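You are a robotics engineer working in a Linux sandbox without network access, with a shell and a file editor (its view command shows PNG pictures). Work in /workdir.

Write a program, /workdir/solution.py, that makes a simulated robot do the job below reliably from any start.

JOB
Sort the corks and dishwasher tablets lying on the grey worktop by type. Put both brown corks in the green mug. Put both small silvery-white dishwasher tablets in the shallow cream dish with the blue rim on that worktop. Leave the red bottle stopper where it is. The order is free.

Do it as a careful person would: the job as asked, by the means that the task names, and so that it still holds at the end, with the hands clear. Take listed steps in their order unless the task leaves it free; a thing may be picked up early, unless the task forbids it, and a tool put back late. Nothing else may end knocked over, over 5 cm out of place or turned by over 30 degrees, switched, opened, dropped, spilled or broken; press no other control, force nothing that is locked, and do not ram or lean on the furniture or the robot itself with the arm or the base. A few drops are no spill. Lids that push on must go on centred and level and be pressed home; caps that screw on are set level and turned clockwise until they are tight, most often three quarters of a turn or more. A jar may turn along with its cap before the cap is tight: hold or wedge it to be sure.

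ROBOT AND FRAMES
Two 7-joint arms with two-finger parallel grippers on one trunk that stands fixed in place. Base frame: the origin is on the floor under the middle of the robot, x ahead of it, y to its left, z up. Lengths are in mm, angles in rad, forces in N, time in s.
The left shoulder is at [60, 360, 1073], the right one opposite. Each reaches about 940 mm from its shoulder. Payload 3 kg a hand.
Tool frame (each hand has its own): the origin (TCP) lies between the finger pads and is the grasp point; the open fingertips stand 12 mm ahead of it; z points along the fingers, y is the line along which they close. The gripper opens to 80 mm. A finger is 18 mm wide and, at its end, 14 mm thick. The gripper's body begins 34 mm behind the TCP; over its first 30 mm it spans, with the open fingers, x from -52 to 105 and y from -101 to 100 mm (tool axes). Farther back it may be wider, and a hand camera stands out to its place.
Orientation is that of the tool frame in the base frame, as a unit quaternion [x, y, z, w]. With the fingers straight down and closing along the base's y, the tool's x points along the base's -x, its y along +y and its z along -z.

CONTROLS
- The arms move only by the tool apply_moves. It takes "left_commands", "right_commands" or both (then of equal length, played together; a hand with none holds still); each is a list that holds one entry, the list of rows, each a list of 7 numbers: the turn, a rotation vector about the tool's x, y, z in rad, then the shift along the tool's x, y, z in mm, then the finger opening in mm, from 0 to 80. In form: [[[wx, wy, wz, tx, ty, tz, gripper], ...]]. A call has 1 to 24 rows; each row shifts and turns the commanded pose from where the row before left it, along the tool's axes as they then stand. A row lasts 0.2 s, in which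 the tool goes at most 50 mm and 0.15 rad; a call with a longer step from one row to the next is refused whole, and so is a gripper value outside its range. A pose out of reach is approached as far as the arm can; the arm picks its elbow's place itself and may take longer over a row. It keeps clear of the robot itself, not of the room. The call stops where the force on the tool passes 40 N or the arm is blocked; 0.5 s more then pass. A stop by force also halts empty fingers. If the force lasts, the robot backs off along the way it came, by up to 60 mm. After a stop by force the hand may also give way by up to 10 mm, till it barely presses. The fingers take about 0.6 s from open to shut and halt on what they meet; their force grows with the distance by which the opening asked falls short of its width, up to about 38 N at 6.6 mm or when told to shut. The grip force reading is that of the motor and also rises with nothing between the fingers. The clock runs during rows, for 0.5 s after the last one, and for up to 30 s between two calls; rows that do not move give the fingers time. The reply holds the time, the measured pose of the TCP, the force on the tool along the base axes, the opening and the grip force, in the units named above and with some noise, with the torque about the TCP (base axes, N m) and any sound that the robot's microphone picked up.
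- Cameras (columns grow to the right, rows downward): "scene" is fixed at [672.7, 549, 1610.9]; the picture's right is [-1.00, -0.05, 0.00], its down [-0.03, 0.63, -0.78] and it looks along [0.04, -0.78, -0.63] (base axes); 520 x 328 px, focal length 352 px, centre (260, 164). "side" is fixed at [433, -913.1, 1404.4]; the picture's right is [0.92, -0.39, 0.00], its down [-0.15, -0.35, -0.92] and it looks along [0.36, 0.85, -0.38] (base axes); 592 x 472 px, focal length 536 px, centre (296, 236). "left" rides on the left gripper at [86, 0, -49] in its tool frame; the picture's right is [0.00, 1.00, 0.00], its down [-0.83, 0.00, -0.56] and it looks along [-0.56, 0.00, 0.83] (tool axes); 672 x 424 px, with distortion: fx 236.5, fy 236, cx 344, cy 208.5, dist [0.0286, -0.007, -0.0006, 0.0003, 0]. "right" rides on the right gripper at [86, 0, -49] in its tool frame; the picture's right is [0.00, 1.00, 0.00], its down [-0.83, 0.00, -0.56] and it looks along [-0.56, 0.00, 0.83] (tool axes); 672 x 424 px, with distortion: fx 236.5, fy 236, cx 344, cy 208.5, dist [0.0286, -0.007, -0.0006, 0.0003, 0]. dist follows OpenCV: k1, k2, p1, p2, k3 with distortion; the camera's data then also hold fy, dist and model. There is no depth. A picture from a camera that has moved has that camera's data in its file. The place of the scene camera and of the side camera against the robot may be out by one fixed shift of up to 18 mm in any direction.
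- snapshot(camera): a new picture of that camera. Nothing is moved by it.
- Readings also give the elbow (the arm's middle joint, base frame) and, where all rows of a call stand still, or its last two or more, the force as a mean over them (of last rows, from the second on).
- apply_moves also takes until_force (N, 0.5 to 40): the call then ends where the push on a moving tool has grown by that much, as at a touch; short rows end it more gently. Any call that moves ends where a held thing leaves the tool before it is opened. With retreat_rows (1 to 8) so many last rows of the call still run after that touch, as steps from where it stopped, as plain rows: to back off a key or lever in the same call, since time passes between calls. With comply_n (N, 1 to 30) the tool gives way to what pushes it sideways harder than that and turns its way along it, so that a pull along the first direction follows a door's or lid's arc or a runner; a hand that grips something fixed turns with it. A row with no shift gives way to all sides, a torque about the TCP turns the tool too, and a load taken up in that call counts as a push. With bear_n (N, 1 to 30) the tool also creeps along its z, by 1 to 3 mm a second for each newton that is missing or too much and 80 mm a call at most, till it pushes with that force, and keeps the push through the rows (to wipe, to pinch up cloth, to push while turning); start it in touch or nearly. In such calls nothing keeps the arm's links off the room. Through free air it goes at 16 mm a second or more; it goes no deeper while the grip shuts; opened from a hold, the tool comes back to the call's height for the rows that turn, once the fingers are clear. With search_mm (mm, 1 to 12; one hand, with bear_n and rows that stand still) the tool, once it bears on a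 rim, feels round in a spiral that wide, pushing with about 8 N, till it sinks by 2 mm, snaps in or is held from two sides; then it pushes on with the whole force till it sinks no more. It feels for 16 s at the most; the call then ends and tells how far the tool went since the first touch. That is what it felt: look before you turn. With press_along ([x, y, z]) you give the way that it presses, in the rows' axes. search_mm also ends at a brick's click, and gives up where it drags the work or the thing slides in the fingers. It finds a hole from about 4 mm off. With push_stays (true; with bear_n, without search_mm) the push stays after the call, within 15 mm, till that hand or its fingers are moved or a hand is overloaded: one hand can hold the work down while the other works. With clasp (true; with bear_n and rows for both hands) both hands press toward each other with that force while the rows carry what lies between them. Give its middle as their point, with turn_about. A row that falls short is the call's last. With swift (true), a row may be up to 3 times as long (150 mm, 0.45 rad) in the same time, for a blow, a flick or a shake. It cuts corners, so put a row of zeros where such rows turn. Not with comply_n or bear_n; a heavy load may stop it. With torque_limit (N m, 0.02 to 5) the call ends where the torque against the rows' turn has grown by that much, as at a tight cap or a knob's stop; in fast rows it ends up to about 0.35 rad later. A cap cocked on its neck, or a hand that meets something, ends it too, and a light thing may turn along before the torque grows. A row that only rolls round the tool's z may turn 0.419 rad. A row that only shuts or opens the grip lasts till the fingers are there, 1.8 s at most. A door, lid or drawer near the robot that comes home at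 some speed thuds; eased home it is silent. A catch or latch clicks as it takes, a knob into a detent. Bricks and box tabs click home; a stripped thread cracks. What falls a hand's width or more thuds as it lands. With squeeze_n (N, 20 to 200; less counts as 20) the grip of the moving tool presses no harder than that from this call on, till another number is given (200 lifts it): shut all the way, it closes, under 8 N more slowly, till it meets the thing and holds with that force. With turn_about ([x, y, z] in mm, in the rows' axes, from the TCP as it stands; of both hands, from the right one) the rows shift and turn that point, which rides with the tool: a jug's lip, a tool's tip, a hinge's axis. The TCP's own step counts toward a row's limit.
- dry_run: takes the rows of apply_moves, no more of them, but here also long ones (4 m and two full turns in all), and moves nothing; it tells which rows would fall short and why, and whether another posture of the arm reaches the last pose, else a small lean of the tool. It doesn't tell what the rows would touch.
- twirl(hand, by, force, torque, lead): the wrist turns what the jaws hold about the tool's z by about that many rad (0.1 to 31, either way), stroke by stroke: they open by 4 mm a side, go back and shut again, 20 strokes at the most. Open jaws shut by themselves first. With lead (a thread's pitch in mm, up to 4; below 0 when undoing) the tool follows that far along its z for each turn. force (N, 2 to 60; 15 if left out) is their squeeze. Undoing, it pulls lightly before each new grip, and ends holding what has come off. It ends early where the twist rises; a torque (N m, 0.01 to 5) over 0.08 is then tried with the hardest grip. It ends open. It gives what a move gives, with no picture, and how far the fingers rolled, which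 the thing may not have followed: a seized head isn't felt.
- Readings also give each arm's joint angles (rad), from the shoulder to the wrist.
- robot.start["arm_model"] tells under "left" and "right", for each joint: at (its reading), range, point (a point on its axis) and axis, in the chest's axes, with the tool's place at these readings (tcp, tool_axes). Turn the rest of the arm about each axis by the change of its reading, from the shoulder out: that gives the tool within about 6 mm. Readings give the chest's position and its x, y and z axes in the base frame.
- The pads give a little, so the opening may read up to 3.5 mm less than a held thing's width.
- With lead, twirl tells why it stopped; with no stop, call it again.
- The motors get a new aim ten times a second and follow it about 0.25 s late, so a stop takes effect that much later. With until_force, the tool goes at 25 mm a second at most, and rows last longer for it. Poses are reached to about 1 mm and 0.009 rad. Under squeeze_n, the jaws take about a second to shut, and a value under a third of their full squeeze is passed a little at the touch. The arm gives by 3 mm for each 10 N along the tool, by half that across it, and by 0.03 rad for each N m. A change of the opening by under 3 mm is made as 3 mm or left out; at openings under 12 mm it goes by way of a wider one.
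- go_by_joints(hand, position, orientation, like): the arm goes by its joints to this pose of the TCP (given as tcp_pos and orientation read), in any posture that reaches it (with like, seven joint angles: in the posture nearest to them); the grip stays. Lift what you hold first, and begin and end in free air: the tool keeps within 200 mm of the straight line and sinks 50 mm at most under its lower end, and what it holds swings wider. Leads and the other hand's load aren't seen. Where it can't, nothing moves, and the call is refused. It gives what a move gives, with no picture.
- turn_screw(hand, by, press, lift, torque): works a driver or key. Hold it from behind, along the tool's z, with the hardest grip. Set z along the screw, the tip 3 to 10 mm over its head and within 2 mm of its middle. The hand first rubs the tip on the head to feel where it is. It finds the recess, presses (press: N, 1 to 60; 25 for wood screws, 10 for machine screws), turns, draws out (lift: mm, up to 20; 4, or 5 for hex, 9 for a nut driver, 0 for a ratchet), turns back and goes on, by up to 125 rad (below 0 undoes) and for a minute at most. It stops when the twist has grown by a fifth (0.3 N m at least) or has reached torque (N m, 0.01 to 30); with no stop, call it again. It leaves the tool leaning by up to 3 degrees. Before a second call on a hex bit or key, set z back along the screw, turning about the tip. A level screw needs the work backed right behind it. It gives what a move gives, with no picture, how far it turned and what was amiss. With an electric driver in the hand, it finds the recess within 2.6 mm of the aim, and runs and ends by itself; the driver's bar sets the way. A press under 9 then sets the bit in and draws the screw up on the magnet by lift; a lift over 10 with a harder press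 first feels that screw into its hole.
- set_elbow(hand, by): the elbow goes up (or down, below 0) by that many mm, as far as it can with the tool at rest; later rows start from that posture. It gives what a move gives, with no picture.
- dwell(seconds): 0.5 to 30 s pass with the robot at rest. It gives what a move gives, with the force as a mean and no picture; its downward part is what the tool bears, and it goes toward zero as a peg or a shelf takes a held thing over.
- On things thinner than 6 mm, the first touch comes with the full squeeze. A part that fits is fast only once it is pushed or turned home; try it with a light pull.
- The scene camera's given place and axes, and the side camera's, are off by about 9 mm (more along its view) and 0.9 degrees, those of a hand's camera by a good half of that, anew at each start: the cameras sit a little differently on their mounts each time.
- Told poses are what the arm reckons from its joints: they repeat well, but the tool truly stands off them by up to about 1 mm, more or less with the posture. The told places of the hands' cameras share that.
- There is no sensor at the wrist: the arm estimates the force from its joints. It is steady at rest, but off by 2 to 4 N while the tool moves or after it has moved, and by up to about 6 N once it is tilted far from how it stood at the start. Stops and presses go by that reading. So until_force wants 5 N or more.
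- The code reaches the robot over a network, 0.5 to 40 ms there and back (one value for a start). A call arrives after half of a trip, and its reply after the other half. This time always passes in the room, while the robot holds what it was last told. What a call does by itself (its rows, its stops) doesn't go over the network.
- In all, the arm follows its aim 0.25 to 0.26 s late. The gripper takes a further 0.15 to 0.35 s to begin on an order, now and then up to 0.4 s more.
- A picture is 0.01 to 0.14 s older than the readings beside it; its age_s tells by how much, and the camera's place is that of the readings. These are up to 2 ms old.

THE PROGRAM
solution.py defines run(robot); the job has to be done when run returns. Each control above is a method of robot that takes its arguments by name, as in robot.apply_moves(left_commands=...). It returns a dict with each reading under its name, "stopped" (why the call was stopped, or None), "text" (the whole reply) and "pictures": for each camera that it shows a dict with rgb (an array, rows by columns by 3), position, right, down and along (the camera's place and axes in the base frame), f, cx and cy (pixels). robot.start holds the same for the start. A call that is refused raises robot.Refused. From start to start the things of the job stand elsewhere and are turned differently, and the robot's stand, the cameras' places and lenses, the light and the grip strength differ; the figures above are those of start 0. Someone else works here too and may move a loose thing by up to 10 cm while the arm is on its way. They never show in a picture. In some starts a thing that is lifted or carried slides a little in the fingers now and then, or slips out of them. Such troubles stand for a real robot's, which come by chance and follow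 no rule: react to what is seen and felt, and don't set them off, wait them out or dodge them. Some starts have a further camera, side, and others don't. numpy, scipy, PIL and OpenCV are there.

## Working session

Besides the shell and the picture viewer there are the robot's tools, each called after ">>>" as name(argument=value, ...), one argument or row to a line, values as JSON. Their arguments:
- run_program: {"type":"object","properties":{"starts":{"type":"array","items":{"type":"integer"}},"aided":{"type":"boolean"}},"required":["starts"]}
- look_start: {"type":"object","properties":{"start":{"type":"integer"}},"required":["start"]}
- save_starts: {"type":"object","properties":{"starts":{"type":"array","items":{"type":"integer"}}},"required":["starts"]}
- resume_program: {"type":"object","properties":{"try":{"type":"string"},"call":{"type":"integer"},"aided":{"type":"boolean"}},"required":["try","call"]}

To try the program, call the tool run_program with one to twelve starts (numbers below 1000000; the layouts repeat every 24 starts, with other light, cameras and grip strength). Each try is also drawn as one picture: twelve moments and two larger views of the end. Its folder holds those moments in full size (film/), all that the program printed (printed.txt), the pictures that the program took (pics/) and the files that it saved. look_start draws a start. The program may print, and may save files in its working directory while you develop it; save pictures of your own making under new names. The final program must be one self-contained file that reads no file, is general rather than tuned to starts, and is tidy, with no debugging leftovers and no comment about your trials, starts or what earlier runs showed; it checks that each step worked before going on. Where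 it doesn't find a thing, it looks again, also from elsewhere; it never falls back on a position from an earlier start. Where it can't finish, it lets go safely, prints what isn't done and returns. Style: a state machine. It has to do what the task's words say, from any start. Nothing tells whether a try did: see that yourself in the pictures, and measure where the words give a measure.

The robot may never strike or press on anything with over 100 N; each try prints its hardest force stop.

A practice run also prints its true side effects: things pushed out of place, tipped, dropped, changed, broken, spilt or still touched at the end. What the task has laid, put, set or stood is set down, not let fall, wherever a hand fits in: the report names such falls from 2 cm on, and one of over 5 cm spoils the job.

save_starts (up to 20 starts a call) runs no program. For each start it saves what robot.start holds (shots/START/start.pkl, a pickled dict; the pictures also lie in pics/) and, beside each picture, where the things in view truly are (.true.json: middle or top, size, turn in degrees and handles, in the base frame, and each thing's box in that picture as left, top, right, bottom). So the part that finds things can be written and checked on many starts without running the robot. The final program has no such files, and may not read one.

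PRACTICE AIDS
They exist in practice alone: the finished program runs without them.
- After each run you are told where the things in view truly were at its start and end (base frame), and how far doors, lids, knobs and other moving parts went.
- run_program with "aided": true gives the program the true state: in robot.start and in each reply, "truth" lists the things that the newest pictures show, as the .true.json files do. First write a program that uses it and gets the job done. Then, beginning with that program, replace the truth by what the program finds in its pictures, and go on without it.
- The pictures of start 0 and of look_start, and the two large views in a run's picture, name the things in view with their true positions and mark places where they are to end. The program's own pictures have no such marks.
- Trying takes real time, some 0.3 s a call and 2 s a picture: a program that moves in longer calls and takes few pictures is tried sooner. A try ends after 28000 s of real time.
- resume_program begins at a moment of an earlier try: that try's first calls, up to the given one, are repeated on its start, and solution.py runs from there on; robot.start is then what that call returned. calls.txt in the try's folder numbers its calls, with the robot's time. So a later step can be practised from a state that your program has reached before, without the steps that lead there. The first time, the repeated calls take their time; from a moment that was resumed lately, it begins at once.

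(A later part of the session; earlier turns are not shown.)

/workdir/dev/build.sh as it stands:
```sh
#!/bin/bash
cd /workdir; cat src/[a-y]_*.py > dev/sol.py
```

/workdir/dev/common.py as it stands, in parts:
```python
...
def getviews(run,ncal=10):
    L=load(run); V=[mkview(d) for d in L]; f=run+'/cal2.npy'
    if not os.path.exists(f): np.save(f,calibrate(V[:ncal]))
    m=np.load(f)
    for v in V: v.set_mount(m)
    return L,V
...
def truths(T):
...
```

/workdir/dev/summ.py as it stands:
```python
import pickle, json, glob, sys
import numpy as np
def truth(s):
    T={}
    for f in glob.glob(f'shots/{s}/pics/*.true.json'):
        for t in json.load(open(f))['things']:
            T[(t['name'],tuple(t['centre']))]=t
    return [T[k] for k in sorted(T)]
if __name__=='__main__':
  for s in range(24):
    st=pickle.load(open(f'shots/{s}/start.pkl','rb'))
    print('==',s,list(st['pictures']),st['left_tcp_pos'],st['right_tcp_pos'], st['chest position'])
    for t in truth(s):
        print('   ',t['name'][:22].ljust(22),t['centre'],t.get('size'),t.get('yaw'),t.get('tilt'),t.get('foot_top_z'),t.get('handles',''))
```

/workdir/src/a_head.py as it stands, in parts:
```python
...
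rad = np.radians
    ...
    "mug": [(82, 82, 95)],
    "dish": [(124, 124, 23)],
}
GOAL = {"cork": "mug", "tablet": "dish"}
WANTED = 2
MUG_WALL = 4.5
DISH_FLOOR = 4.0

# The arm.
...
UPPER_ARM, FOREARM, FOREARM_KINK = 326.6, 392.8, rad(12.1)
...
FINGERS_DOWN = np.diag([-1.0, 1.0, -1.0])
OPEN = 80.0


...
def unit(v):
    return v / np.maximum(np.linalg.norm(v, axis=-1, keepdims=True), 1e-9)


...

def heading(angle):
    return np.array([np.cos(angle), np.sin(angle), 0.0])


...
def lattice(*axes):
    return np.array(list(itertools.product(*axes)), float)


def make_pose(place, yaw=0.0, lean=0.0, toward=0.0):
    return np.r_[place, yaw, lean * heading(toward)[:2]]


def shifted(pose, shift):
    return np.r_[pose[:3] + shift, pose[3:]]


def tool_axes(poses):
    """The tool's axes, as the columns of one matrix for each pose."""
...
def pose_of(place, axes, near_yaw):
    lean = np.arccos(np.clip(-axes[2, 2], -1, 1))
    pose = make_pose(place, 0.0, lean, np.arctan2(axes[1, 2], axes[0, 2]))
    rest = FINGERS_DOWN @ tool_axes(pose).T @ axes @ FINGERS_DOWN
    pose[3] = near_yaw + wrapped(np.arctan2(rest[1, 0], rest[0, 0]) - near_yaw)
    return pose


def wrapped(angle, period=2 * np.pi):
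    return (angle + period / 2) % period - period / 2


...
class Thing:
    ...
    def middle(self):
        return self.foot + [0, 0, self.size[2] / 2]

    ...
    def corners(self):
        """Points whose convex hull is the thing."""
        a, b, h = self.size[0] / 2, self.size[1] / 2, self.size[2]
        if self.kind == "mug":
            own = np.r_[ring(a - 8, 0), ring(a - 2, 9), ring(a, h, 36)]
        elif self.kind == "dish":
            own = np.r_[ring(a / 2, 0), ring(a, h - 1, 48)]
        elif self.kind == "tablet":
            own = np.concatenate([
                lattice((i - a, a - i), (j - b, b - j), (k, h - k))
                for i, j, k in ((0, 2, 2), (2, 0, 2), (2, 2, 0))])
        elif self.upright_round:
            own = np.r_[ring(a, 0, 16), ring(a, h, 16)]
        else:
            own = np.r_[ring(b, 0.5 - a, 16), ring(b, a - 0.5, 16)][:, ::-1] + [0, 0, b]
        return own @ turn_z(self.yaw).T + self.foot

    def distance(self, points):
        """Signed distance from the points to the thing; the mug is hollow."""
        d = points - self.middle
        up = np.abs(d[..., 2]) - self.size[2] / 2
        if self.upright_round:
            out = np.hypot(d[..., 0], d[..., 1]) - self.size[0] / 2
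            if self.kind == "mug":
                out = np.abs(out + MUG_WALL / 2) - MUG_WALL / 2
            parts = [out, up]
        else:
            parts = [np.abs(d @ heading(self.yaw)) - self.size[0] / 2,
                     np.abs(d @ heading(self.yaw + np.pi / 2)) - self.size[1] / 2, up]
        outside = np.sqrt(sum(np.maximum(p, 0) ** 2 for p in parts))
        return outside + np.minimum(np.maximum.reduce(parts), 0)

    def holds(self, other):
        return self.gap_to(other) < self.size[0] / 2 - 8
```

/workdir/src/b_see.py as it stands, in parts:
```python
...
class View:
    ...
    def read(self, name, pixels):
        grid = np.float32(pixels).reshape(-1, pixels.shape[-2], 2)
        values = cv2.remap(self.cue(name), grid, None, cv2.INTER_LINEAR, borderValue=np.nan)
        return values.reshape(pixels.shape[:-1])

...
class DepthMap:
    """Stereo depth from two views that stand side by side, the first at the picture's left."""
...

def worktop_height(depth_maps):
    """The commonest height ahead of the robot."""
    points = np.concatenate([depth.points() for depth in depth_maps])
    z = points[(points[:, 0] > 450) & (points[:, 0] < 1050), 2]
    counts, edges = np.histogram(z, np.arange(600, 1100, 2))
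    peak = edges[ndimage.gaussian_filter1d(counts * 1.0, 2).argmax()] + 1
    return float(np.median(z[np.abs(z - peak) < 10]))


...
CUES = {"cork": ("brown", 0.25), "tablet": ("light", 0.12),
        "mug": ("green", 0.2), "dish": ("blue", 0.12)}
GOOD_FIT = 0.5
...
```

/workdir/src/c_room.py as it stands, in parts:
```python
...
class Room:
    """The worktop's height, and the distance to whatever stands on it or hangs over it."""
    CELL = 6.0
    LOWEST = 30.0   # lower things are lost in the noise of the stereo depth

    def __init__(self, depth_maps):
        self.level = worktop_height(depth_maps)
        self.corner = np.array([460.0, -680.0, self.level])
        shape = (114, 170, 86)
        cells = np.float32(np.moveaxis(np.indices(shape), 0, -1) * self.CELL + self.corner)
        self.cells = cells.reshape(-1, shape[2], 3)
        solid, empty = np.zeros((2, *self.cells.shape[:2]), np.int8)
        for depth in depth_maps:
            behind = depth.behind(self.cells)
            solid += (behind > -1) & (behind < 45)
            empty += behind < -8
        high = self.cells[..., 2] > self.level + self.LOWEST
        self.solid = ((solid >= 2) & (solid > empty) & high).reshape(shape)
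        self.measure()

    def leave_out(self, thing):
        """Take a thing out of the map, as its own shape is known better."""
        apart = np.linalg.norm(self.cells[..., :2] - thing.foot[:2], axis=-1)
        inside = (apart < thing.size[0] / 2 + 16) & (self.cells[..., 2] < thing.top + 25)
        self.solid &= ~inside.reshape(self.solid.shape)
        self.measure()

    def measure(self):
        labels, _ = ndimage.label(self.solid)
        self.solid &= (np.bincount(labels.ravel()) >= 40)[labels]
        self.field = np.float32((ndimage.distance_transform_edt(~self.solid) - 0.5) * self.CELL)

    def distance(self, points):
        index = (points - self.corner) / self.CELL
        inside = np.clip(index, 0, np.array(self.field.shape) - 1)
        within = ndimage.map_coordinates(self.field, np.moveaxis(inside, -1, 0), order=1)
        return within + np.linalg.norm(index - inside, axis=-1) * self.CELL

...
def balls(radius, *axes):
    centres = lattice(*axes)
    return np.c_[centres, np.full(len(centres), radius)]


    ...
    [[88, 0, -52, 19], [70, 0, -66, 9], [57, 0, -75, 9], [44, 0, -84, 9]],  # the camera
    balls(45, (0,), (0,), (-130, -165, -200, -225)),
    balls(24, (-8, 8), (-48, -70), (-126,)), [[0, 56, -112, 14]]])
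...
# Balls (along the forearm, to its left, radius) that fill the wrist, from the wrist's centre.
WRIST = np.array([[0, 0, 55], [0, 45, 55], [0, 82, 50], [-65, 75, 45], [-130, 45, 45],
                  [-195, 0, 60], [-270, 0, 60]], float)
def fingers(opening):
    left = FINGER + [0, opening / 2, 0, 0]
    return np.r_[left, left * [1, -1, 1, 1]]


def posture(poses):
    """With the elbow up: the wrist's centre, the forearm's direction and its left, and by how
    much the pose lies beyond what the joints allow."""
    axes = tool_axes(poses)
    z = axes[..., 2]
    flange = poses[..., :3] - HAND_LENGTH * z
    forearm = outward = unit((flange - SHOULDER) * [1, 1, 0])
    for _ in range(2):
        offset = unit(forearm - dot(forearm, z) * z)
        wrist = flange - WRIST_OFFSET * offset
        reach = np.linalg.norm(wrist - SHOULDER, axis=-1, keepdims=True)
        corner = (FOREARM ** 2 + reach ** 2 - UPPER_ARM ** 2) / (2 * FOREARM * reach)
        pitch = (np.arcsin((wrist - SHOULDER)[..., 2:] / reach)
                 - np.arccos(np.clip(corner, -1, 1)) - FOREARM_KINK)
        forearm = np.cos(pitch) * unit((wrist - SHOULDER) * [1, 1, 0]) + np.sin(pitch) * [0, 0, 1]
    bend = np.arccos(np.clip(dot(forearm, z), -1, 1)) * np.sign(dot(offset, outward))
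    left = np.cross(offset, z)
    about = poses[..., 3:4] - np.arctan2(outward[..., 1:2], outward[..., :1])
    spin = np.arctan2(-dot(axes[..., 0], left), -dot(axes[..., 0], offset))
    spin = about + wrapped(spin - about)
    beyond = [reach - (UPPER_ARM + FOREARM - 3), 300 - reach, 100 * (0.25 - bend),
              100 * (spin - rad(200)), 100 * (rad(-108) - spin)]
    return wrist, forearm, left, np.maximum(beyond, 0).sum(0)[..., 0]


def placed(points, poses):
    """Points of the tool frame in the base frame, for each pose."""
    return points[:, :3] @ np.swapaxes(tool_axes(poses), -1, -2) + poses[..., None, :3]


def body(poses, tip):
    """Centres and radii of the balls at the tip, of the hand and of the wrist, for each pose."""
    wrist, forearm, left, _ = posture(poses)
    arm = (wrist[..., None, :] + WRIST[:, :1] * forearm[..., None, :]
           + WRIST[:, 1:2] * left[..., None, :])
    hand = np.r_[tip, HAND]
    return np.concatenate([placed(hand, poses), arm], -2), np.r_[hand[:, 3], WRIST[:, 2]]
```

View /workdir/out/m.png

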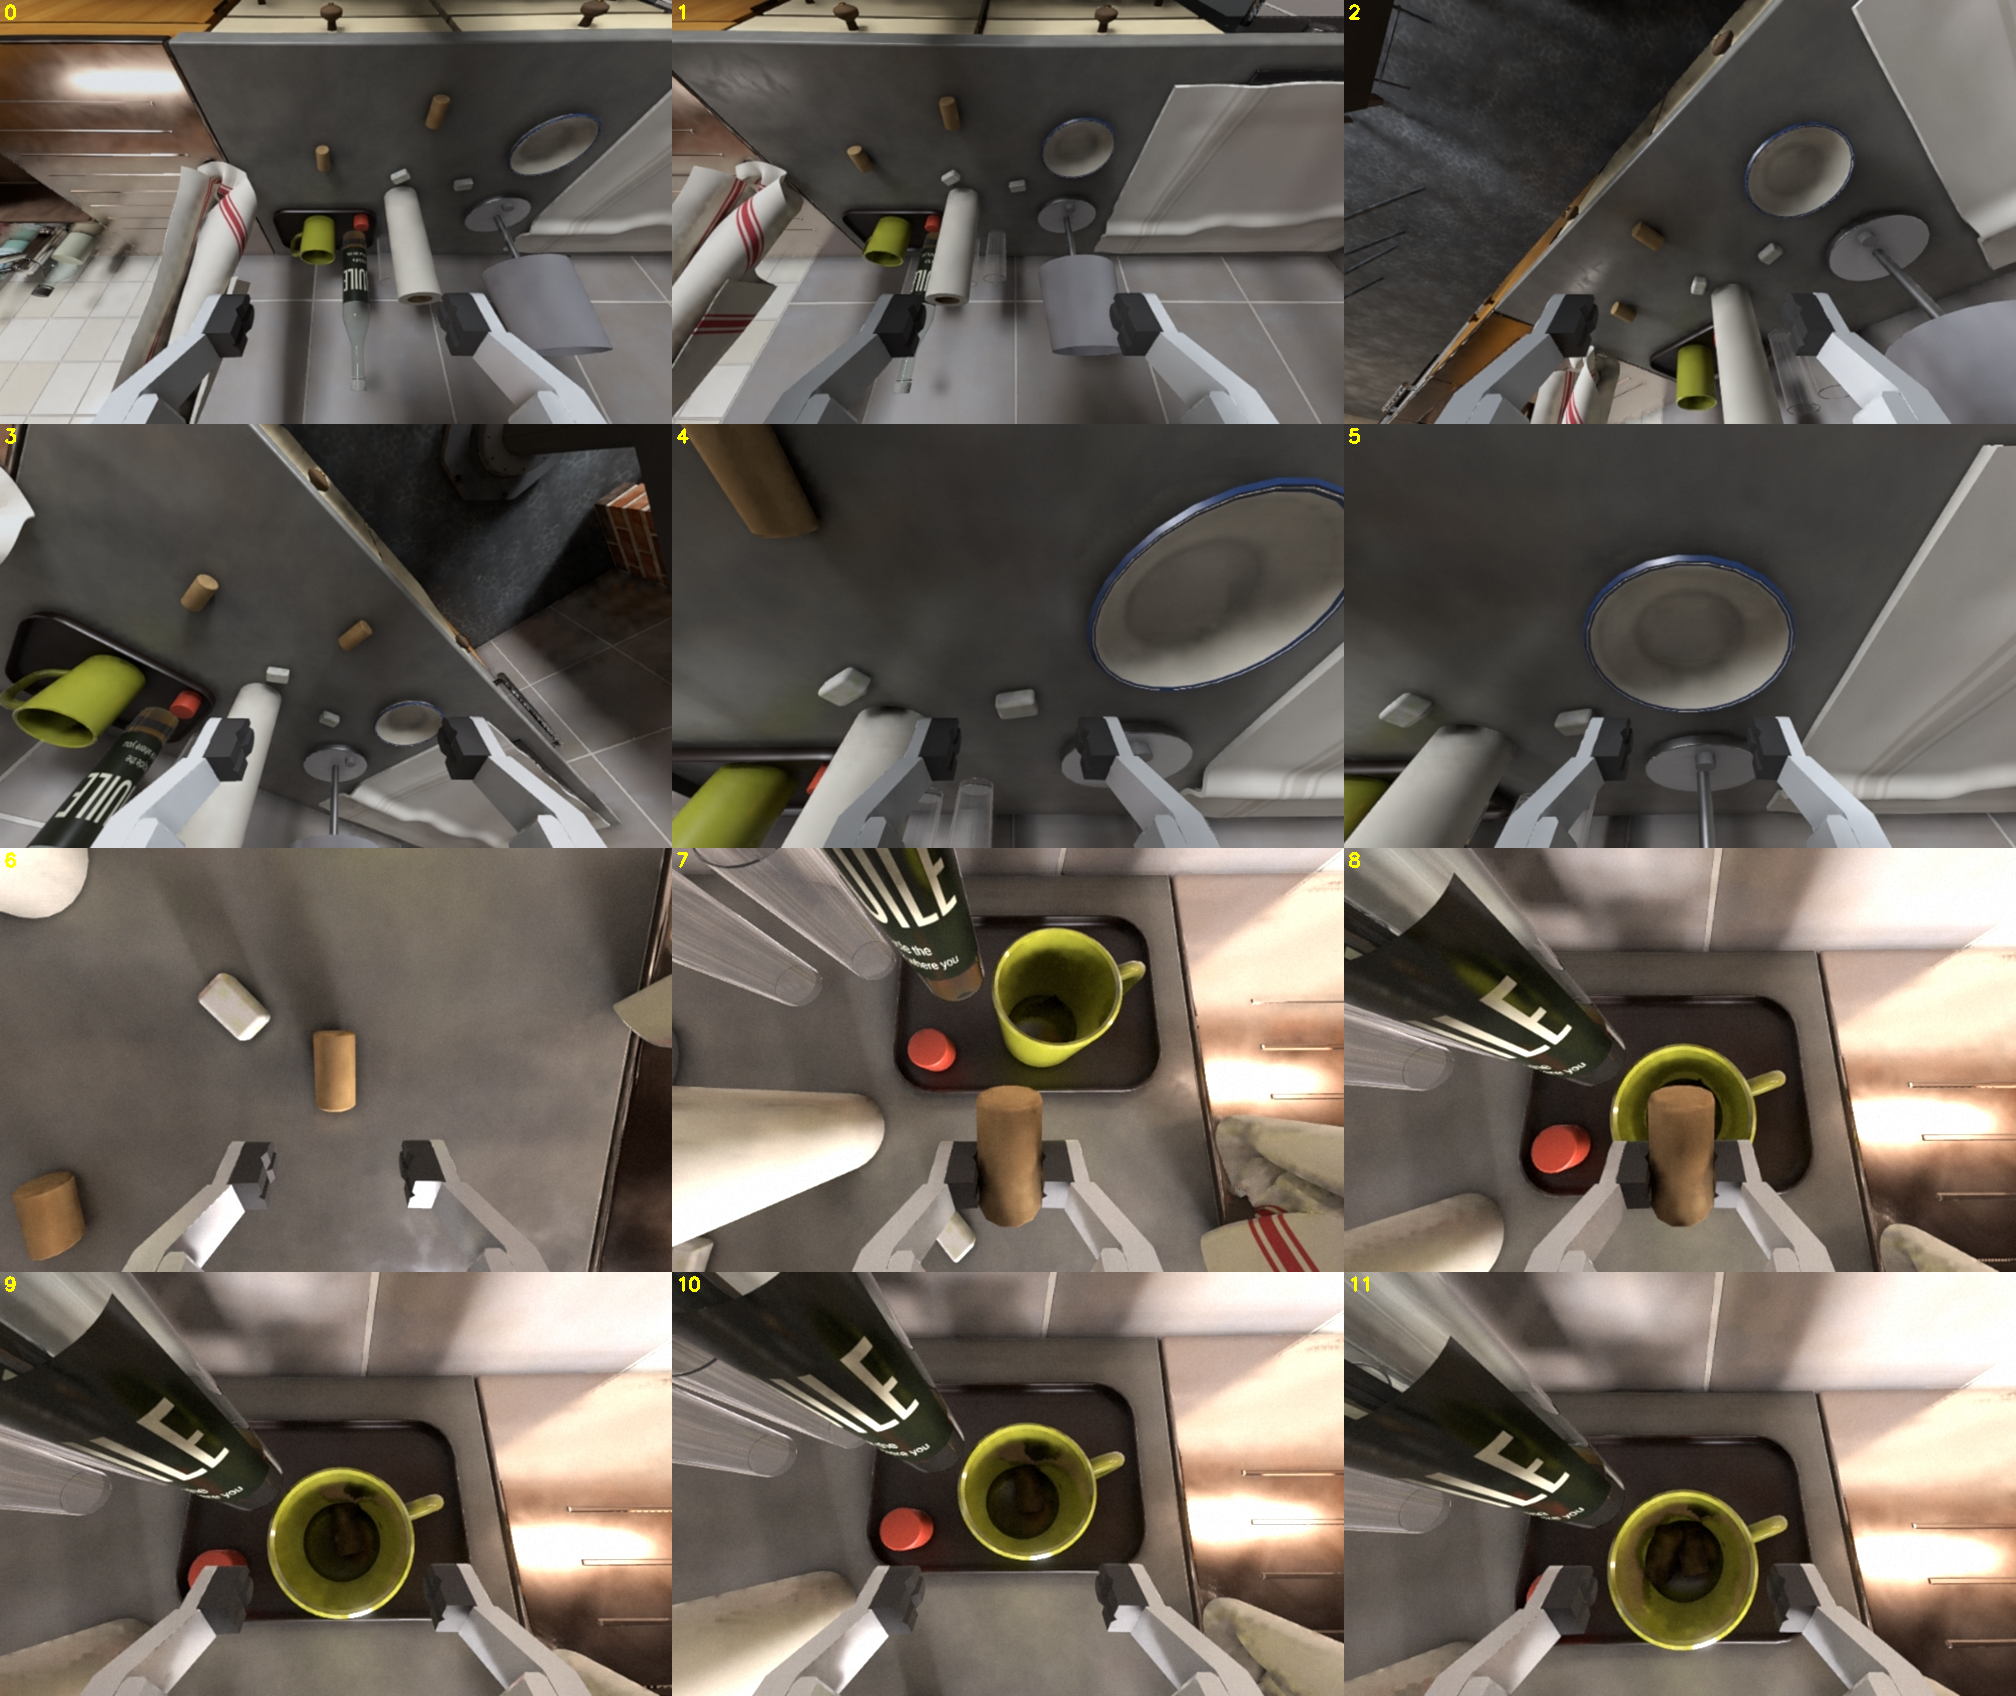

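```bash
cd /workdir && python3 - <<'E'
import re
a=open('src/a_head.py').read()
a=a.replace('''    "dish": [(124, 124, 23)],
}''','''    "dish": [(124, 124, 23)],
    "stopper": [(36, 36, 30)],
}''')
a=a.replace('''MUG_WALL = 4.5
DISH_FLOOR = 4.0
''','''MUG_WALL = 4.5
DISH_PROFILE = (31, 62), (4, 23)    # radii, and the heights of its inside there
''')
a=a.replace('''OPEN = 80.0
''','''CAMERA = np.array([86.0, 0.0, -49.0])
OPEN = 80.0
UP = np.array([0.0, 0.0, 1.0])
''')
a=a.replace('''def heading(angle):
    return np.array([np.cos(angle), np.sin(angle), 0.0])
''','''def norm(v):
    return np.linalg.norm(v, axis=-1)


def heading(angle):
    return np.stack([np.cos(angle), np.sin(angle), 0 * angle], -1)
''')
a=a.replace('''def make_pose(place, yaw=0.0, lean=0.0, toward=0.0):
    return np.r_[place, yaw, lean * heading(toward)[:2]]


def shifted(pose, shift):
    return np.r_[pose[:3] + shift, pose[3:]]
''','''def make_pose(place, yaw, tilt):
    """Tilt leans the fingers away from the camera, so that both stay equally high."""
    turn = np.stack([yaw, tilt * np.cos(yaw), tilt * np.sin(yaw)], -1)
    return np.concatenate(np.broadcast_arrays(place, turn), -1)


def shifted(poses, shifts):
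    return poses + np.concatenate([shifts, np.zeros(np.shape(shifts))], -1)
''')
a=a.replace('''    lean = np.arccos(np.clip(-axes[2, 2], -1, 1))
    pose = make_pose(place, 0.0, lean, np.arctan2(axes[1, 2], axes[0, 2]))
''','''    pose = np.r_[place, 0, np.arccos(np.clip(-axes[2, 2], -1, 1)) * unit(axes[:2, 2])]
''')
a=a.replace('''        """Signed distance from the points to the thing; the mug is hollow."""''','''        """Signed distance from the points to the thing; the mug and the dish are hollow."""''')
a=a.replace('''            if self.kind == "mug":
                out = np.abs(out + MUG_WALL / 2) - MUG_WALL / 2
''','''            if self.kind == "mug":
                out = np.abs(out + MUG_WALL / 2) - MUG_WALL / 2
            elif self.kind == "dish":
                up = points[..., 2] - self.foot[2] - np.interp(norm(d[..., :2]), *DISH_PROFILE)
''')
open('src/a_head.py','w').write(a)

b=open('src/b_see.py').read()
b=b.replace('''        "mug": ("green", 0.2), "dish": ("blue", 0.12)}''','''        "mug": ("green", 0.2), "dish": ("blue", 0.12), "stopper": ("red", 0.4)}''')
b=b.replace('''def worktop_height(depth_maps):
    """The commonest height ahead of the robot."""
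    points = np.concatenate([depth.points() for depth in depth_maps])
    z = points[(points[:, 0] > 450) & (points[:, 0] < 1050), 2]
    counts, edges = np.histogram(z, np.arange(600, 1100, 2))
    peak = edges[ndimage.gaussian_filter1d(counts * 1.0, 2).argmax()] + 1
    return float(np.median(z[np.abs(z - peak) < 10]))
''','''def find_worktop(depth_maps):
    """The commonest height ahead of the robot, and the x at which that surface begins."""
    points = np.concatenate([depth.points() for depth in depth_maps])
    x, _, z = points[(points[:, 0] > 400) & (points[:, 0] < 1050)].T
    counts, edges = np.histogram(z, np.arange(600, 1100, 2))
    peak = edges[ndimage.gaussian_filter1d(counts * 1.0, 2).argmax()] + 1
    on_it = np.abs(z - peak) < 10
    return np.median(z[on_it]), np.percentile(x[on_it], 2)
''')
open('src/b_see.py','w').write(b)

c=open('src/c_room.py').read()
c=c.replace('''    LOWEST = 30.0   # lower things are lost in the noise of the stereo depth
''','''    LOWEST = 30.0   # lower things are lost in the noise of the stereo depth
    TALL = 150.0    # taller things may go on upward, clear as glass or out of the picture
''')
c=c.replace("self.level = worktop_height(depth_maps)","self.level, self.edge = find_worktop(depth_maps)")
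c=c.replace('''        self.field = np.float32((''','''        upper = self.solid[..., int(self.TALL / self.CELL):]
        upper[:] = np.logical_or.accumulate(upper, axis=2)
        self.field = np.float32((''')
c=c.replace("balls(45, (0,), (0,), (-130, -165, -200, -225)),","balls(45, (0,), (0,), (-130, -160, -190, -220, -252)),")
c=c.replace("[0, 82, 50], [-65, 75, 45], [-130, 45, 45],","[0, 82, 52], [-65, 77, 48], [-130, 48, 48],")
c=c.replace('''    """With the elbow up: the wrist's centre, the forearm's direction and its left, and by how
    much the pose lies beyond what the joints allow."""''','''    """With the elbow up: the wrist's centre, the forearm's direction and its left, and how much
    the joints have to spare."""''')
c=c.replace('''    beyond = [reach - (UPPER_ARM + FOREARM - 3), 300 - reach, 100 * (0.25 - bend),
              100 * (spin - rad(200)), 100 * (rad(-108) - spin)]
    return wrist, forearm, left, np.maximum(beyond, 0).sum(0)[..., 0]
''','''    spare = [UPPER_ARM + FOREARM - reach, reach - 300, 100 * (bend - 0.22),
             100 * (rad(200) - spin), 100 * (spin - rad(-108))]
    return wrist, forearm, left, np.min(spare, 0)[..., 0]
''')
open('src/c_room.py','w').write(c)
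E
cat > src/d_plan.py <<'E'


# ---------------------------------------------------------------------------------- planning

# Gaps to the room, to the known things and to the worktop, and what the joints have to spare.
WISHED_GAPS = np.array([35.0, 14.0, 15.0, 5.0])
LEAST_GAPS = np.array([2.0, 2.0, 2.0, 1.0])
IMPOSSIBLE = 1000.0
POSE_SPREAD = np.array([1, 1, 1, 0.006, 0.004, 0.004])


@dataclass(eq=False)
class Visit:
    """A pose at which the fingers take or leave a thing, and the one from which they go in."""
    pose: np.ndarray
    hover: np.ndarray
    opening: float
    cost: float


class Load:
    """A thing in the fingers, and how it lies in the tool frame."""

    def __init__(self, thing, pose):
        axes = tool_axes(pose)
        squared = thing.yaw + wrapped(pose[3] - thing.yaw, np.pi / 2)
        corners = (Thing(thing.kind, thing.size, thing.foot, squared).corners() - pose[:3]) @ axes
        self.corners = corners - [0, corners[:, 1].mean(), 0]
        self.thing, self.middle, self.up = thing, self.corners.mean(0), UP @ axes
        self.width = np.ptp(corners[:, 1])

    def tip(self, opening):
        """The balls of the fingers and of the thing."""
        return np.r_[fingers(opening), np.c_[self.corners, np.zeros(len(self.corners))]]


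def minimise(cost, seeds, spread, rounds=14, brood=60):
    """The cheapest point that an evolution from the seeds finds, and its cost."""
    random = np.random.default_rng(0)
    points, costs = seeds, cost(seeds)
    for scale in np.geomspace(1, 0.12, rounds):
        best = np.argsort(costs)[:8]
        children = points[random.choice(best, brood)]
        children += scale * spread * random.laplace(size=children.shape) / 2
        points, costs = np.r_[points[best], children], np.r_[costs[best], cost(children)]
    return points[costs.argmin()], costs.min()


def distance_between(one, two):
    """About how far the hand's corners travel between two poses."""
    return norm((two - one) * [1, 1, 1, 100, 150, 150])


class Planner:
    """Chooses poses and paths that keep the arm clear of the room and of the given things."""

    def __init__(self, room, things):
        self.room, self.things = room, things

    def gaps(self, poses, tip, landing=False):
        """The four gaps for each pose.  When landing, the tip may reach down to the worktop."""
        centres, radii = body(poses, tip)
        bottoms = centres[..., 2] - radii
        to_things = np.full(bottoms.shape, WISHED_GAPS[1])
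        for thing in self.things:
            near = (bottoms < thing.top + 15) & (norm(centres[..., :2] - thing.foot[:2]) - radii
                                                 < thing.size[0] / 2 + 22)
            gap = thing.distance(centres[near]) - np.broadcast_to(radii, near.shape)[near]
            to_things[near] = np.minimum(to_things[near], gap)
        to_worktop = bottoms[..., len(tip):] - 15 if landing else bottoms - self.room.LOWEST
        return np.stack([(self.room.distance(centres) - radii).min(-1), to_things.min(-1),
                         to_worktop.min(-1) - self.room.level, posture(poses)[3]], -1)

    def crowding(self, poses, tip, landing=False, least=LEAST_GAPS):
        """Nought where all gaps are as wished, a hundred for each that closes."""
        gaps = self.gaps(poses, tip, landing)
        return (100 * (np.maximum(1 - gaps / WISHED_GAPS, 0) ** 2).sum(-1)
                + IMPOSSIBLE * (gaps < least).any(-1))

    def way_in(self, poses, hovers, tip):
        return self.crowding(np.linspace(poses, hovers, 5), tip, landing=True).max(0)

    def path(self, start, end, tip, carrying):
        """Poses joined by straight moves, or None.  A load stays low and over the worktop."""
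        least = np.minimum(LEAST_GAPS, self.gaps(np.array([start, end]), tip).min(0) - 1)
        ends = self.crowding(np.array([start, end]), tip, least=least).max()
        if self.crowding(np.linspace(start, end, 60), tip, least=least).max() <= 1.1 * ends + 2:
            return [end]

        def cost(vias, samples=10):
            stops = np.concatenate(np.broadcast_arrays(start, vias[:, :6], vias[:, 6:], end), 1)
            stops = stops.reshape(-1, 4, 6)
            poses = np.linspace(stops[:, :-1], stops[:, 1:], samples, axis=2)
            trouble = self.crowding(poses, tip, least=least)
            if carrying:
                trouble += 0.03 * (poses[..., 2] - self.room.level)
                trouble += 0.3 * np.maximum(self.room.edge + 80 - poses[..., 0], 0)
            lengths = distance_between(stops[:, :-1], stops[:, 1:])
            return trouble.max((1, 2)) + (lengths * (3 + trouble.mean(2))).sum(1) / 100

        seeds = np.array([
            np.r_[shifted(start + share * (end - start), [-back, 0, up]),
                  shifted(end - share * (end - start), [-back_at_end, 0, up])]
            for share, back, back_at_end, up in lattice((0, 0.3), (0, 90, 200), (0, 90, 200, 320),
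                                                        (0, 70))])
        for samples in (10, 25):
            vias, _ = minimise(lambda v: cost(v, samples), seeds, np.tile(60 * POSE_SPREAD, 2), 18)
            stops = np.array([start, vias[:6], vias[6:], end])
            if self.crowding(np.linspace(stops[:-1], stops[1:], 50), tip,
                             least=least).max() < IMPOSSIBLE:
                return list(stops[1:])
        return None

    def grasp(self, thing, yaw_now, failed):
        """The best way to take a thing, unlike the poses that have failed; or None."""
        cork = thing.kind == "cork"
        options = []
        for crosswise, skew in lattice((0, 1), rad([0, -15, 15])):
            turn, tilt, along = lattice(np.arange(-2, 3) * np.pi, rad(np.arange(-45, 20, 7.5)),
                                        (-7, 0, 7) if thing.size[0] > 30 else (0,)).T
            yaw = wrapped(thing.yaw, np.pi) + crosswise * np.pi / 2 + skew + turn
            width, length = thing.size[:2] if crosswise else thing.size[1::-1]
            opening = width + 18 + (0 if thing.upright_round else length * abs(np.sin(skew)))
            height = np.maximum(12 * np.cos(tilt) + 9 * np.abs(np.sin(tilt)) + 2.5,
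                                thing.size[2] - 12)
            offset = along * (not crosswise) - 6 * np.sin(tilt)
            places = thing.foot + offset[:, None] * heading(yaw) + height[:, None] * UP
            poses = make_pose(places, yaw, tilt)
            hovers = shifted(poses, -75 * tool_axes(poses)[..., 2])
            # A cork that juts out toward the camera adds to the reach at the mug.
            liked_yaw, liked_tilt, liked_along = (np.pi, rad(-22), 7) if cork else (yaw_now, 0, 0)
            costs = (self.way_in(poses, hovers, fingers(opening)) + 40 * abs(skew)
                     + crosswise * (25 if cork else 6) + 1.5 * np.abs(yaw - liked_yaw)
                     + 10 * np.abs(tilt - liked_tilt) + 0.7 * np.abs(along - liked_along))
            for pose in failed:
                costs += 15 * (distance_between(poses, pose) < 30)
            i = costs.argmin()
            options.append(Visit(poses[i], hovers[i], opening, costs[i]))
        best = min(options, key=lambda visit: visit.cost)
        return best if best.cost < IMPOSSIBLE else None

    def release_in_mug(self, load, mug):
        """The lowest safe pose that has the load wholly within the rim; or None."""
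        opening = load.width + 8

        def visits(plans):
            poses = shifted(plans, mug.foot + mug.size[2] * UP - tool_axes(plans) @ load.middle)
            rise = np.maximum(40 - plans[:, 2:3], 10)
            return poses, shifted(poses, rise * (UP - 0.3 * tool_axes(poses)[..., 2] * [1, 1, 0]))

        def cost(plans):
            poses, hovers = visits(plans)
            spread = norm(placed(load.corners, poses)[..., :2] - mug.foot[:2]).max(1)
            spare = mug.size[0] / 2 - MUG_WALL - spread
            askance = norm(placed(CAMERA[None], hovers)[:, 0, :2] - mug.foot[:2])
            return (self.way_in(poses, hovers, load.tip(opening)) + 0.5 * plans[:, 2]
                    + 2 * np.maximum(10 - spare, 0) ** 2 + IMPOSSIBLE * (spare < 2)
                    + np.maximum(askance - 30, 0))

        yaw, tilt, height = lattice(rad(range(135, 226, 15)), rad(range(-55, -10, 10)), (0, 25)).T
        plan, price = minimise(cost, make_pose(height[:, None] * UP, yaw, tilt),
                               np.array([6, 6, 12, 0.25, 0.15, 0.15]), 24)
        pose, hover = visits(plan[None])
        return Visit(pose[0], hover[0], opening, price) if price < IMPOSSIBLE else None

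    def release_in_dish(self, load, dish, yaw_now):
        """A pose that sets the load down in the dish and leaves room for one more; or None."""
        opening = load.width + 8
        tip = load.tip(opening)
        first = not any(dish.holds(thing) for thing in self.things)

        def visits(plans):
            poses = shifted(plans, dish.foot + 7 * UP - tool_axes(plans) @ load.middle)
            poses = shifted(poses, 40 * UP)
            poses[:, 2] -= (dish.distance(placed(tip, poses)) - tip[:, 3]).min(1) - 1.5
            return poses, shifted(poses, 70 * unit(UP - tool_axes(poses)[..., 2]))

        def cost(plans):
            poses, hovers = visits(plans)
            height = placed(load.middle[None], poses)[:, 0, 2] - dish.foot[2]
            slant = np.arccos(np.clip((tool_axes(poses) @ load.up)[:, 2], -1, 1))
            off_middle = norm(plans[:, :2])
            return (self.way_in(poses, hovers, tip) + 2 * height + 20 * slant
                    + (2 if first else 0.3) * np.abs(off_middle - 20)
                    + IMPOSSIBLE * (off_middle > 34) + 1.5 * np.abs(plans[:, 3] - yaw_now))

        own_tilt = np.arctan2(-load.up[0], -load.up[2])
        yaw, tilt, side = lattice(rad(range(-90, 226, 20)), own_tilt + rad([-30, -15, 0, 15]),
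                                  (-21, 21)).T
        plan, price = minimise(cost, make_pose(side[:, None] * heading(yaw), yaw, tilt),
                               np.array([6, 6, 0, 0.2, 0.1, 0.1]))
        pose, hover = visits(plan[None])
        return Visit(pose[0], hover[0], opening, price) if price < IMPOSSIBLE else None

    def lookout(self, spot, yaw_now):
        """A pose from which the camera looks down on the spot; or None."""
        ahead = CAMERA + 220 * np.array([-0.47, 0, 0.88])

        def cost(poses):
            aim, camera = np.moveaxis(placed(np.array([ahead, CAMERA]), poses), 1, 0)
            return (self.crowding(poses, fingers(OPEN)) + 0.15 * norm(aim - spot)
                    + 0.1 * norm((camera - spot)[:, :2]) + 2 * np.abs(poses[:, 3] - yaw_now))

        yaw, tilt, back = lattice(rad(range(-90, 211, 30)), rad([-45, -25, 0]), (0, 100, 200)).T
        seeds = make_pose(spot - back[:, None] * [1, 0, 0], yaw, tilt)
        pose, price = minimise(cost, shifted(seeds, -tool_axes(seeds) @ ahead), 40 * POSE_SPREAD)
        return pose if price < 70 else None
E
bash dev/build.sh
cat > dev/t4.py <<'E'
from common import *
import pickle, copy, sys
from summ import truth
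# true obstacles (start-0 frame) for judging plans
def true_gap(poses,tip,off):
    c,r=body(poses,tip); c=c-off; out={}
    for n,(x,y,R,z0,z1) in dict(roll=(850,-165,36,890,1115),shade=(909,75,78,1040,1182),bottle=(1010,-265,36,890,1235),g1=(1000,-100,38,890,1060),g2=(1030,-175,38,890,1060)).items():
        a=np.hypot(c[...,0]-x,c[...,1]-y)-R; b=np.maximum(z0-c[...,2],c[...,2]-z1)
        out[n]=float((np.hypot(np.maximum(a,0),np.maximum(b,0))+np.minimum(np.maximum(a,b),0)-r).min())
    return out
def rooms():
    if os.path.exists('out/rooms.pkl'): return pickle.load(open('out/rooms.pkl','rb'))
    R={}
    for s in (0,6):
        L,V=getviews(f'runs/005_start{s}'); room=Room([DepthMap(a,b) for a,b in zip(V[:6],V[1:7])])
        room.leave_out([t for t in truths(L[3]['truth']) if t.kind=='mug'][0]); print(room.level,room.edge); room.level=890; del room.cells; R[s]=room
    pickle.dump(R,open('out/rooms.pkl','wb')); return R
def show(p): return np.r_[p[:3],np.degrees(p[3:])].round().astype(int)
if __name__=='__main__':
  for lean,x in ((25,942),(35,968),(45,988),(50,993),(55,999)): print(lean,posture(make_pose(np.array([x,-355,1000.]),np.pi,-rad(lean)))[3].round(1),end='; ')
  R=rooms()
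  for s in map(int,sys.argv[1:]):
    T=truths(truth(s)); mug=[t for t in T if t.kind=='mug'][0]; dish=[t for t in T if t.kind=='dish'][0]
    off=np.r_[mug.foot[:2]-[950,-355],0].round(-1)
    room=copy.copy(R[6 if off[1]<-20 else 0]); room.corner=room.corner+[off[0],0,0]; room.edge+=off[0]
    loose=[t for t in T if t.kind in GOAL]; indish=[]; pose=make_pose(np.array([580,-80,1200.]),np.pi,-.7)
    print('\n==',s,off,len(loose))
    def go(P,a,b,tip,carry):
        t0=time.time(); w=P.path(a,b,tip,carry)
        if w is None: print('     NO PATH'); return
        st=np.array([a]+w); ps=np.linspace(st[:-1],st[1:],40).reshape(-1,6); g=true_gap(ps,tip,off); k=min(g,key=g.get)
        print('     path',len(w),'len %d'%distance_between(st[:-1],st[1:]).sum(),P.gaps(ps,tip).min(0),k,round(g[k]),*[show(p) for p in w[:-1]],'%.1fs'%(time.time()-t0))
    while loose:
        t0=time.time(); opts=[(Planner(room,[o for o in loose if o is not t]+[mug,dish]+indish).grasp(t,pose[3],[]),t) for t in loose]
        opts=[o for o in opts if o[0]]
        if not opts: print('NO GRASP',[t.foot for t in loose]); break
        g,t=min(opts,key=lambda o:o[0].cost); loose.remove(t); P=Planner(room,loose+[mug,dish]+indish)
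        ps=np.linspace(g.pose,g.hover,8); tg=true_gap(ps,fingers(g.opening),off); k=min(tg,key=tg.get)
        print('  ',t.kind,t.foot[:2],'grasp',show(g.pose),round(g.opening),'cost %.0f'%g.cost,P.gaps(ps,fingers(g.opening),True).min(0),k,round(tg[k]),'%.1fs'%(time.time()-t0))
        go(Planner(room,P.things+[t]),pose,g.hover,fingers(g.opening),False)
        load=Load(t,g.pose); t0=time.time()
        if t.kind=='cork': r=P.release_in_mug(load,mug); Q=P
        else: Q=Planner(room,loose+[mug]+indish); r=Q.release_in_dish(load,dish,g.pose[3])
        if r is None: print('NO RELEASE'); break
        m=placed(load.middle[None],r.pose)[0]; ps=np.linspace(r.pose,r.hover,8); tg=true_gap(ps,load.tip(r.opening),off); k=min(tg,key=tg.get)
        print('     release',show(r.pose),'mid',m-(mug if t.kind=='cork' else dish).foot,'cost %.0f'%r.cost,Q.gaps(ps,load.tip(r.opening),True).min(0),k,round(tg[k]),'%.1fs'%(time.time()-t0))
        go(P,g.hover,r.hover,load.tip(load.width),True); pose=r.hover
        if t.kind=='tablet': indish.append(Thing('tablet',t.size,m-[0,0,9],t.yaw+wrapped(g.pose[3]-t.yaw,np.pi/2)+r.pose[3]-g.pose[3]))
E
python3 dev/t4.py 0 6 9
```

```text
25 0.4; 35 0.7; 45 -0.1; 50 1.5; 55 -0.1; 891.0847040931939 554.7745045338711
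887.5727167964495 553.1899314641819

== 0 [-0.  0.  0.] 4
   cork [ 638. -150.] grasp [ 629 -150  906  180   15    0] 42 cost 1 [98.3 14.  32.5 18.2] roll 95 0.6s
     path 1 len 242 [116.5  14.   45.7  32.2] roll 114 0.0s
     release [ 942 -353 1013  167   38   -9] mid [  1.5  -0.3 118.2] cost 31 [ 19.6  12.7 117.   29.8] bottle 22 0.4s
     path 3 len 455 [13.  14.  40.9  5.3] bottle 25 [ 733 -236  980  163   27  -13] [ 772 -320  986  136   30    1] 1.5s
   cork [ 728. -330.] grasp [ 719 -330  906  180   15    0] 42 cost 7 [26.3 14.  32.5 22.3] roll 105 0.4s
     path 3 len 571 [16.1 14.  45.7 15.1] bottle 24 [ 862 -329 1013   93   36   -6] [ 653 -255 1098  151   26   -4] 1.3s
     release [ 942 -353 1013  167   38   -9] mid [  1.5  -0.3 118.2] cost 31 [ 19.6  12.7 117.   29.8] bottle 22 0.3s
     path 3 len 532 [12.9 13.7 28.1  9.8] bottle 25 [ 698 -273 1054  166   20   12] [ 752 -340  979  243   35  -16] 1.3s
   tablet [ 736. -212.] grasp [ 733 -219  906   71    2    7] 40 cost 10 [31.4 14.  21.6 58.6] roll 35 0.2s
     path 3 len 410 [16.6 14.  47.3 31.5] bottle 23 [ 844 -320  996   82   24   -6] [ 717 -267 1031   91    8    1] 1.1s
     release [691  34 914  95  -2   1] mid [ -0.3 -20.   14.9] cost 33 [35.5 14.  40.2 49. ] shade 38 0.2s
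     path 3 len 295 [35.5 14.  19.1 49. ] roll 34 [ 682 -165  955   71    5    8] [675 -37 963  85  -2   2] 1.1s
   tablet [ 749. -114.] grasp [ 748 -114  906  -36    6   -4] 52 cost 11 [35.2 14.  21.6 66.8] roll 32 0.1s
     path 1 len 274 [33.5 14.  46.6 49. ] shade 37 0.0s
     release [691  81 913  90   1   8] mid [ 0.7 20.4 14.7] cost 33 [37.6 12.7 28.2 49.4] shade 39 0.2s
     path 1 len 292 [33.8 14.  44.2 49.4] shade 37 0.0s

== 6 [ -0. -50.   0.] 4
   cork [ 638. -200.] grasp [ 629 -200  906  180   15    0] 42 cost 1 [91.2 14.  32.5 14.6] roll 95 0.6s
     path 1 len 261 [110.6  14.   45.7  29.3] roll 114 0.0s
     release [ 939 -407 1012  170   33  -11] mid [ -0.6  -4.  116.6] cost 29 [ 20.2  12.  120.2  23. ] bottle 23 0.3s
     path 3 len 493 [12.8 14.  30.   6.1] bottle 26 [ 640 -246  967  170   17    4] [ 672 -378  971  149   35  -18] 1.5s
   cork [ 728. -380.] grasp [ 719 -380  906  180   15    0] 42 cost 9 [25.2 14.  32.5 22.2] roll 105 0.4s
     path 3 len 649 [17.5 14.  37.2  6. ] bottle 24 [ 876 -398 1027  113   32  -12] [ 543 -359  980  181   33  -19] 1.3s
     release [ 939 -407 1012  170   33  -11] mid [ -0.6  -4.  116.6] cost 29 [ 20.2  12.  120.2  23. ] bottle 23 0.3s
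     path 3 len 285 [14.5 14.  36.1  9.4] bottle 26 [ 768 -355  973  184   19  -10] [ 859 -384 1013  190   35    0] 1.4s
   tablet [802. -95.] grasp [799 -95 907 177  30  -2] 58 cost 24 [29.5 14.  21.6 19.2] roll 30 0.2s
     path 3 len 777 [14.6 14.  38.7  6.5] bottle 26 [ 720 -409 1013  276   36  -33] [ 654 -238 1077  197   24  -47] 1.1s
     release [718   7 914 181  30   1] mid [20.   0.5 14. ] cost 28 [53.5 14.  28.  20.1] shade 52 0.2s
     path 1 len 118 [44.5 14.  35.  23.2] shade 48 0.0s
   tablet [ 778. -229.] grasp [ 772 -220  907  124   21  -31] 40 cost 82 [ 6.3 14.  12.9 66.1] roll 8 0.1s
     path 1 len 235 [23.4 14.  33.3 27.4] roll 27 0.0s
     release [670   7 916 181  37   1] mid [-20.2  -0.2  16.2] cost 36 [106.4  12.3  22.5  14.8] shade 107 0.2s
     path 1 len 253 [24.1 14.  29.5 19.2] roll 27 0.0s

== 9 [50.  0.  0.] 4
   cork [ 688. -150.] grasp [ 679 -150  907  180   22    0] 42 cost 0 [109.9  14.   29.4   8.3] roll 106 0.6s
     path 1 len 248 [136.6  14.   42.8  18.5] roll 134 0.0s
     release [ 991 -348 1013  151   54   -4] mid [  1.7   2.9 119. ] cost 24 [24.  12.2 85.4  6. ] bottle 27 0.4s
     path 3 len 528 [24.  14.  39.3  6. ] bottle 30 [ 716 -297 1045  164    8    4] [ 936 -331 1042  116   34    5] 1.5s
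   cork [ 778. -330.] grasp [ 769 -330  907  180   22    0] 42 cost 1 [32.  14.  29.4 10.5] roll 111 0.4s
     path 3 len 494 [24.  14.  42.8  6. ] bottle 30 [ 911 -307 1115  101   27   12] [ 723 -336 1056  176   19   -3] 1.3s
     release [ 991 -348 1013  151   54   -4] mid [  1.7   2.9 119. ] cost 24 [24.  12.2 85.4  6. ] bottle 27 0.3s
     path 3 len 384 [24.  14.  39.3  6. ] bottle 30 [ 789 -336 1047  143   12  -14] [ 957 -338 1050  119   44   -1] 1.3s
   tablet [ 814. -274.] grasp [ 814 -274  904   42    0    0] 40 cost 3 [47.6 14.  32.5 39. ] roll 49 0.2s
     path 3 len 319 [24.  14.  42.9  6. ] bottle 30 [ 948 -326 1036  115   39    7] [ 871 -294  982   71   14    2] 1.1s
     release [733  69 913  32   1   1] mid [-16.7 -10.9  16.4] cost 34 [84.8 14.  39.5  5. ] shade 91 0.2s
     path 3 len 367 [34.2 14.  15.1  5. ] roll 29 [ 778 -179  951   26    0    0] [746 -39 951  25  -1  -3] 1.1s
   tablet [796. -52.] grasp [795 -52 906  -8   7  -1] 40 cost 2 [65.1 14.  21.6 32.1] shade 65 0.1s
     path 1 len 149 [65.4 14.  47.3  5. ] shade 70 0.0s
     release [769  97 916  32  13  13] mid [20.4 18.8 18.5] cost 45 [70.  12.6 14.9 22.6] shade 75 0.2s
     path 1 len 163 [65.4 14.  44.4 28.5] shade 70 0.0s
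```

```bash
cd /workdir && cat > dev/t5.py <<'E'
from t4 import *
import sol
def m_es(cost, seeds, spread, rounds=14, brood=60, seed=0):
    random = np.random.default_rng(seed)
    points, costs = seeds, cost(seeds)
    for scale in np.geomspace(1, 0.12, rounds):
        best = np.argsort(costs)[:8]
        children = points[random.choice(best, brood)]
        children += scale * spread * random.laplace(size=children.shape) / 2
        points, costs = np.r_[points[best], children], np.r_[costs[best], cost(children)]
    return points[costs.argmin()], costs.min()
def m_de(cost, seeds, spread, rounds=14, brood=60, seed=0):
    random = np.random.default_rng(seed)
    points, costs = seeds, cost(seeds)
    for scale in np.geomspace(1, 0.08, rounds):
        best = np.argsort(costs)[:10]
        a,b,c = points[random.choice(best, (3,brood))]
        children = a+0.7*(b-c)+ scale * spread * random.laplace(size=a.shape) / 3
        points, costs = np.r_[points[best], children], np.r_[costs[best], cost(children)]
    return points[costs.argmin()], costs.min()
def m_mean(cost, seeds, spread, rounds=14, brood=60, seed=0):
    random = np.random.default_rng(seed)
    points, costs = seeds, cost(seeds)
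    for scale in np.geomspace(1, 0.12, rounds):
        best = np.argsort(costs)[:8]
        children = points[random.choice(best, (2,brood))].mean(0)
        children += scale * spread * random.laplace(size=children.shape) / 2
        points, costs = np.r_[points[best], children], np.r_[costs[best], cost(children)]
    return points[costs.argmin()], costs.min()
R=rooms(); T=truths(truth(0)); mug=[t for t in T if t.kind=='mug'][0]; P=Planner(R[0],[mug])
t=[t for t in T if t.kind=='cork'][1]; g=P.grasp(t,0,[]); load=Load(t,g.pose); r=P.release_in_mug(load,mug)
def spy(cost,seeds,spread,rounds=14,brood=60):
    for f in (m_es,m_de,m_mean):
      for rd,br in ((18,60),(36,30),(60,30)):
        t0=time.time(); res=[f(cost,seeds,spread,rd,br,s) for s in range(4)]
        print(f.__name__,rd,br,np.array([x[1] for x in res]),'%.1fs'%((time.time()-t0)/4),*[show(p) for p in min(res,key=lambda x:x[1])[0].reshape(-1,6)])
    return res[0]
sol.minimise=spy
print(show(g.hover),show(r.hover))
P.path(g.hover,r.hover,load.tip(24),True)
P.path(r.hover,make_pose(np.array([750,-95,975.]),0.3,0.),fingers(40),False)
P.release_in_mug(load,mug)
E
python3 dev/t5.py
```

```text
[ 700 -330  979  180   15    0] [ 938 -352 1030  167   38   -9]
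m_es 18 60 [94.5 98.6 89.4 98.4] 1.0s [ 740 -337  969  157   27   11] [ 824 -342 1031  127   30   -7]
m_es 36 30 [78.2 85.5 89.8 98.7] 1.0s [ 746 -348 1012  144   19  -20] [ 852 -325 1019  107   30   -4]
m_es 60 30 [71.3 83.4 91.3 71.8] 1.7s [ 706 -331  972  177   17   -6] [ 848 -309 1003   88   28    1]
m_de 18 60 [91.1 84.  87.4 86. ] 1.0s [ 708 -302  969  182   18  -16] [ 882 -370 1026  232   38  -26]
m_de 36 30 [70.9 77.2 81.8 69.6] 1.0s [ 723 -319  975  164   25   -1] [ 882 -340 1018  119   32   -6]
m_de 60 30 [69.4 70.6 70.7 68.5] 1.6s [ 727 -342  955  160   19   -3] [ 885 -330 1017  115   36   -3]
m_mean 18 60 [70.8 74.3 85.2 71.4] 0.9s [ 728 -340  984  161   28  -13] [ 887 -337 1018  114   38   -7]
m_mean 36 30 [71.3 82.9 88.1 85.8] 1.0s [ 720 -326  974  172   16   -2] [ 848 -317 1008   98   21    0]
m_mean 60 30 [70.6 69.4 83.5 85.3] 1.6s [ 716 -347  973  160   20   -5] [ 890 -331 1019  115   38   -4]
m_es 18 60 [ 89.3  90.1 102.2  92.1] 0.9s [ 853 -334  993  102   25   -3] [ 605 -191 1013   62   16  -13]
m_es 36 30 [82.3 79.1 83.1 86.6] 1.0s [ 804 -290 1011   42   29   13] [ 723 -118  982   14   21   -4]
m_es 60 30 [78.4 79.9 78.7 79.2] 1.7s [ 806 -285 1009   46   32   18] [ 719 -110  980   15    8    2]
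m_de 18 60 [88.5 97.9 84.  92.9] 0.9s [ 782 -283  991   50    7   17] [ 689 -189  960   25   13    8]
m_de 36 30 [87.5 84.1 84.5 94.7] 1.1s [ 854 -307 1018   83   38   13] [ 667 -195  981   36   14   11]
m_de 60 30 [82.1 79.9 83.  79.7] 1.7s [ 802 -277 1024   31   33   17] [ 711 -111  988   18    5    6]
m_mean 18 60 [ 83.   96.2  99.3 101.4] 0.9s [ 858 -333  994  106   25   -4] [ 654 -136  988   22   25   -9]
m_mean 36 30 [ 99.4 102.1  79.6  91.6] 1.0s [ 865 -323 1010  102   33    5] [ 689 -125  963   20    7    6]
m_mean 60 30 [96.4 78.4 79.7 95. ] 1.5s [ 816 -289 1010   47   35   17] [ 715 -111  983   11   10    6]
m_es 18 60 [30.5 30.7 30.7 31.4] 0.2s [ -1   2  24 166  36  -7]
m_es 36 30 [31.8 31.3 30.8 31.7] 0.2s [  0   2  23 166  36  -7]
m_es 60 30 [30.4 30.5 30.3 30.6] 0.3s [  0   2  23 166  35  -7]
m_de 18 60 [30.6 30.8 30.8 30.3] 0.2s [ -1   3  23 166  35  -7]
m_de 36 30 [30.6 30.4 30.6 30.6] 0.2s [ -1   2  23 166  35  -7]
m_de 60 30 [30.3 30.3 30.1 30.5] 0.3s [  0   2  23 166  36  -8]
m_mean 18 60 [30.  30.9 30.7 31.1] 0.2s [  0   1  23 166  36  -8]
m_mean 36 30 [30.8 30.8 30.4 30.7] 0.2s [ -1   1  23 166  35  -8]
m_mean 60 30 [30.6 30.5 30.5 30.8] 0.3s [  0   2  23 166  36  -7]
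```

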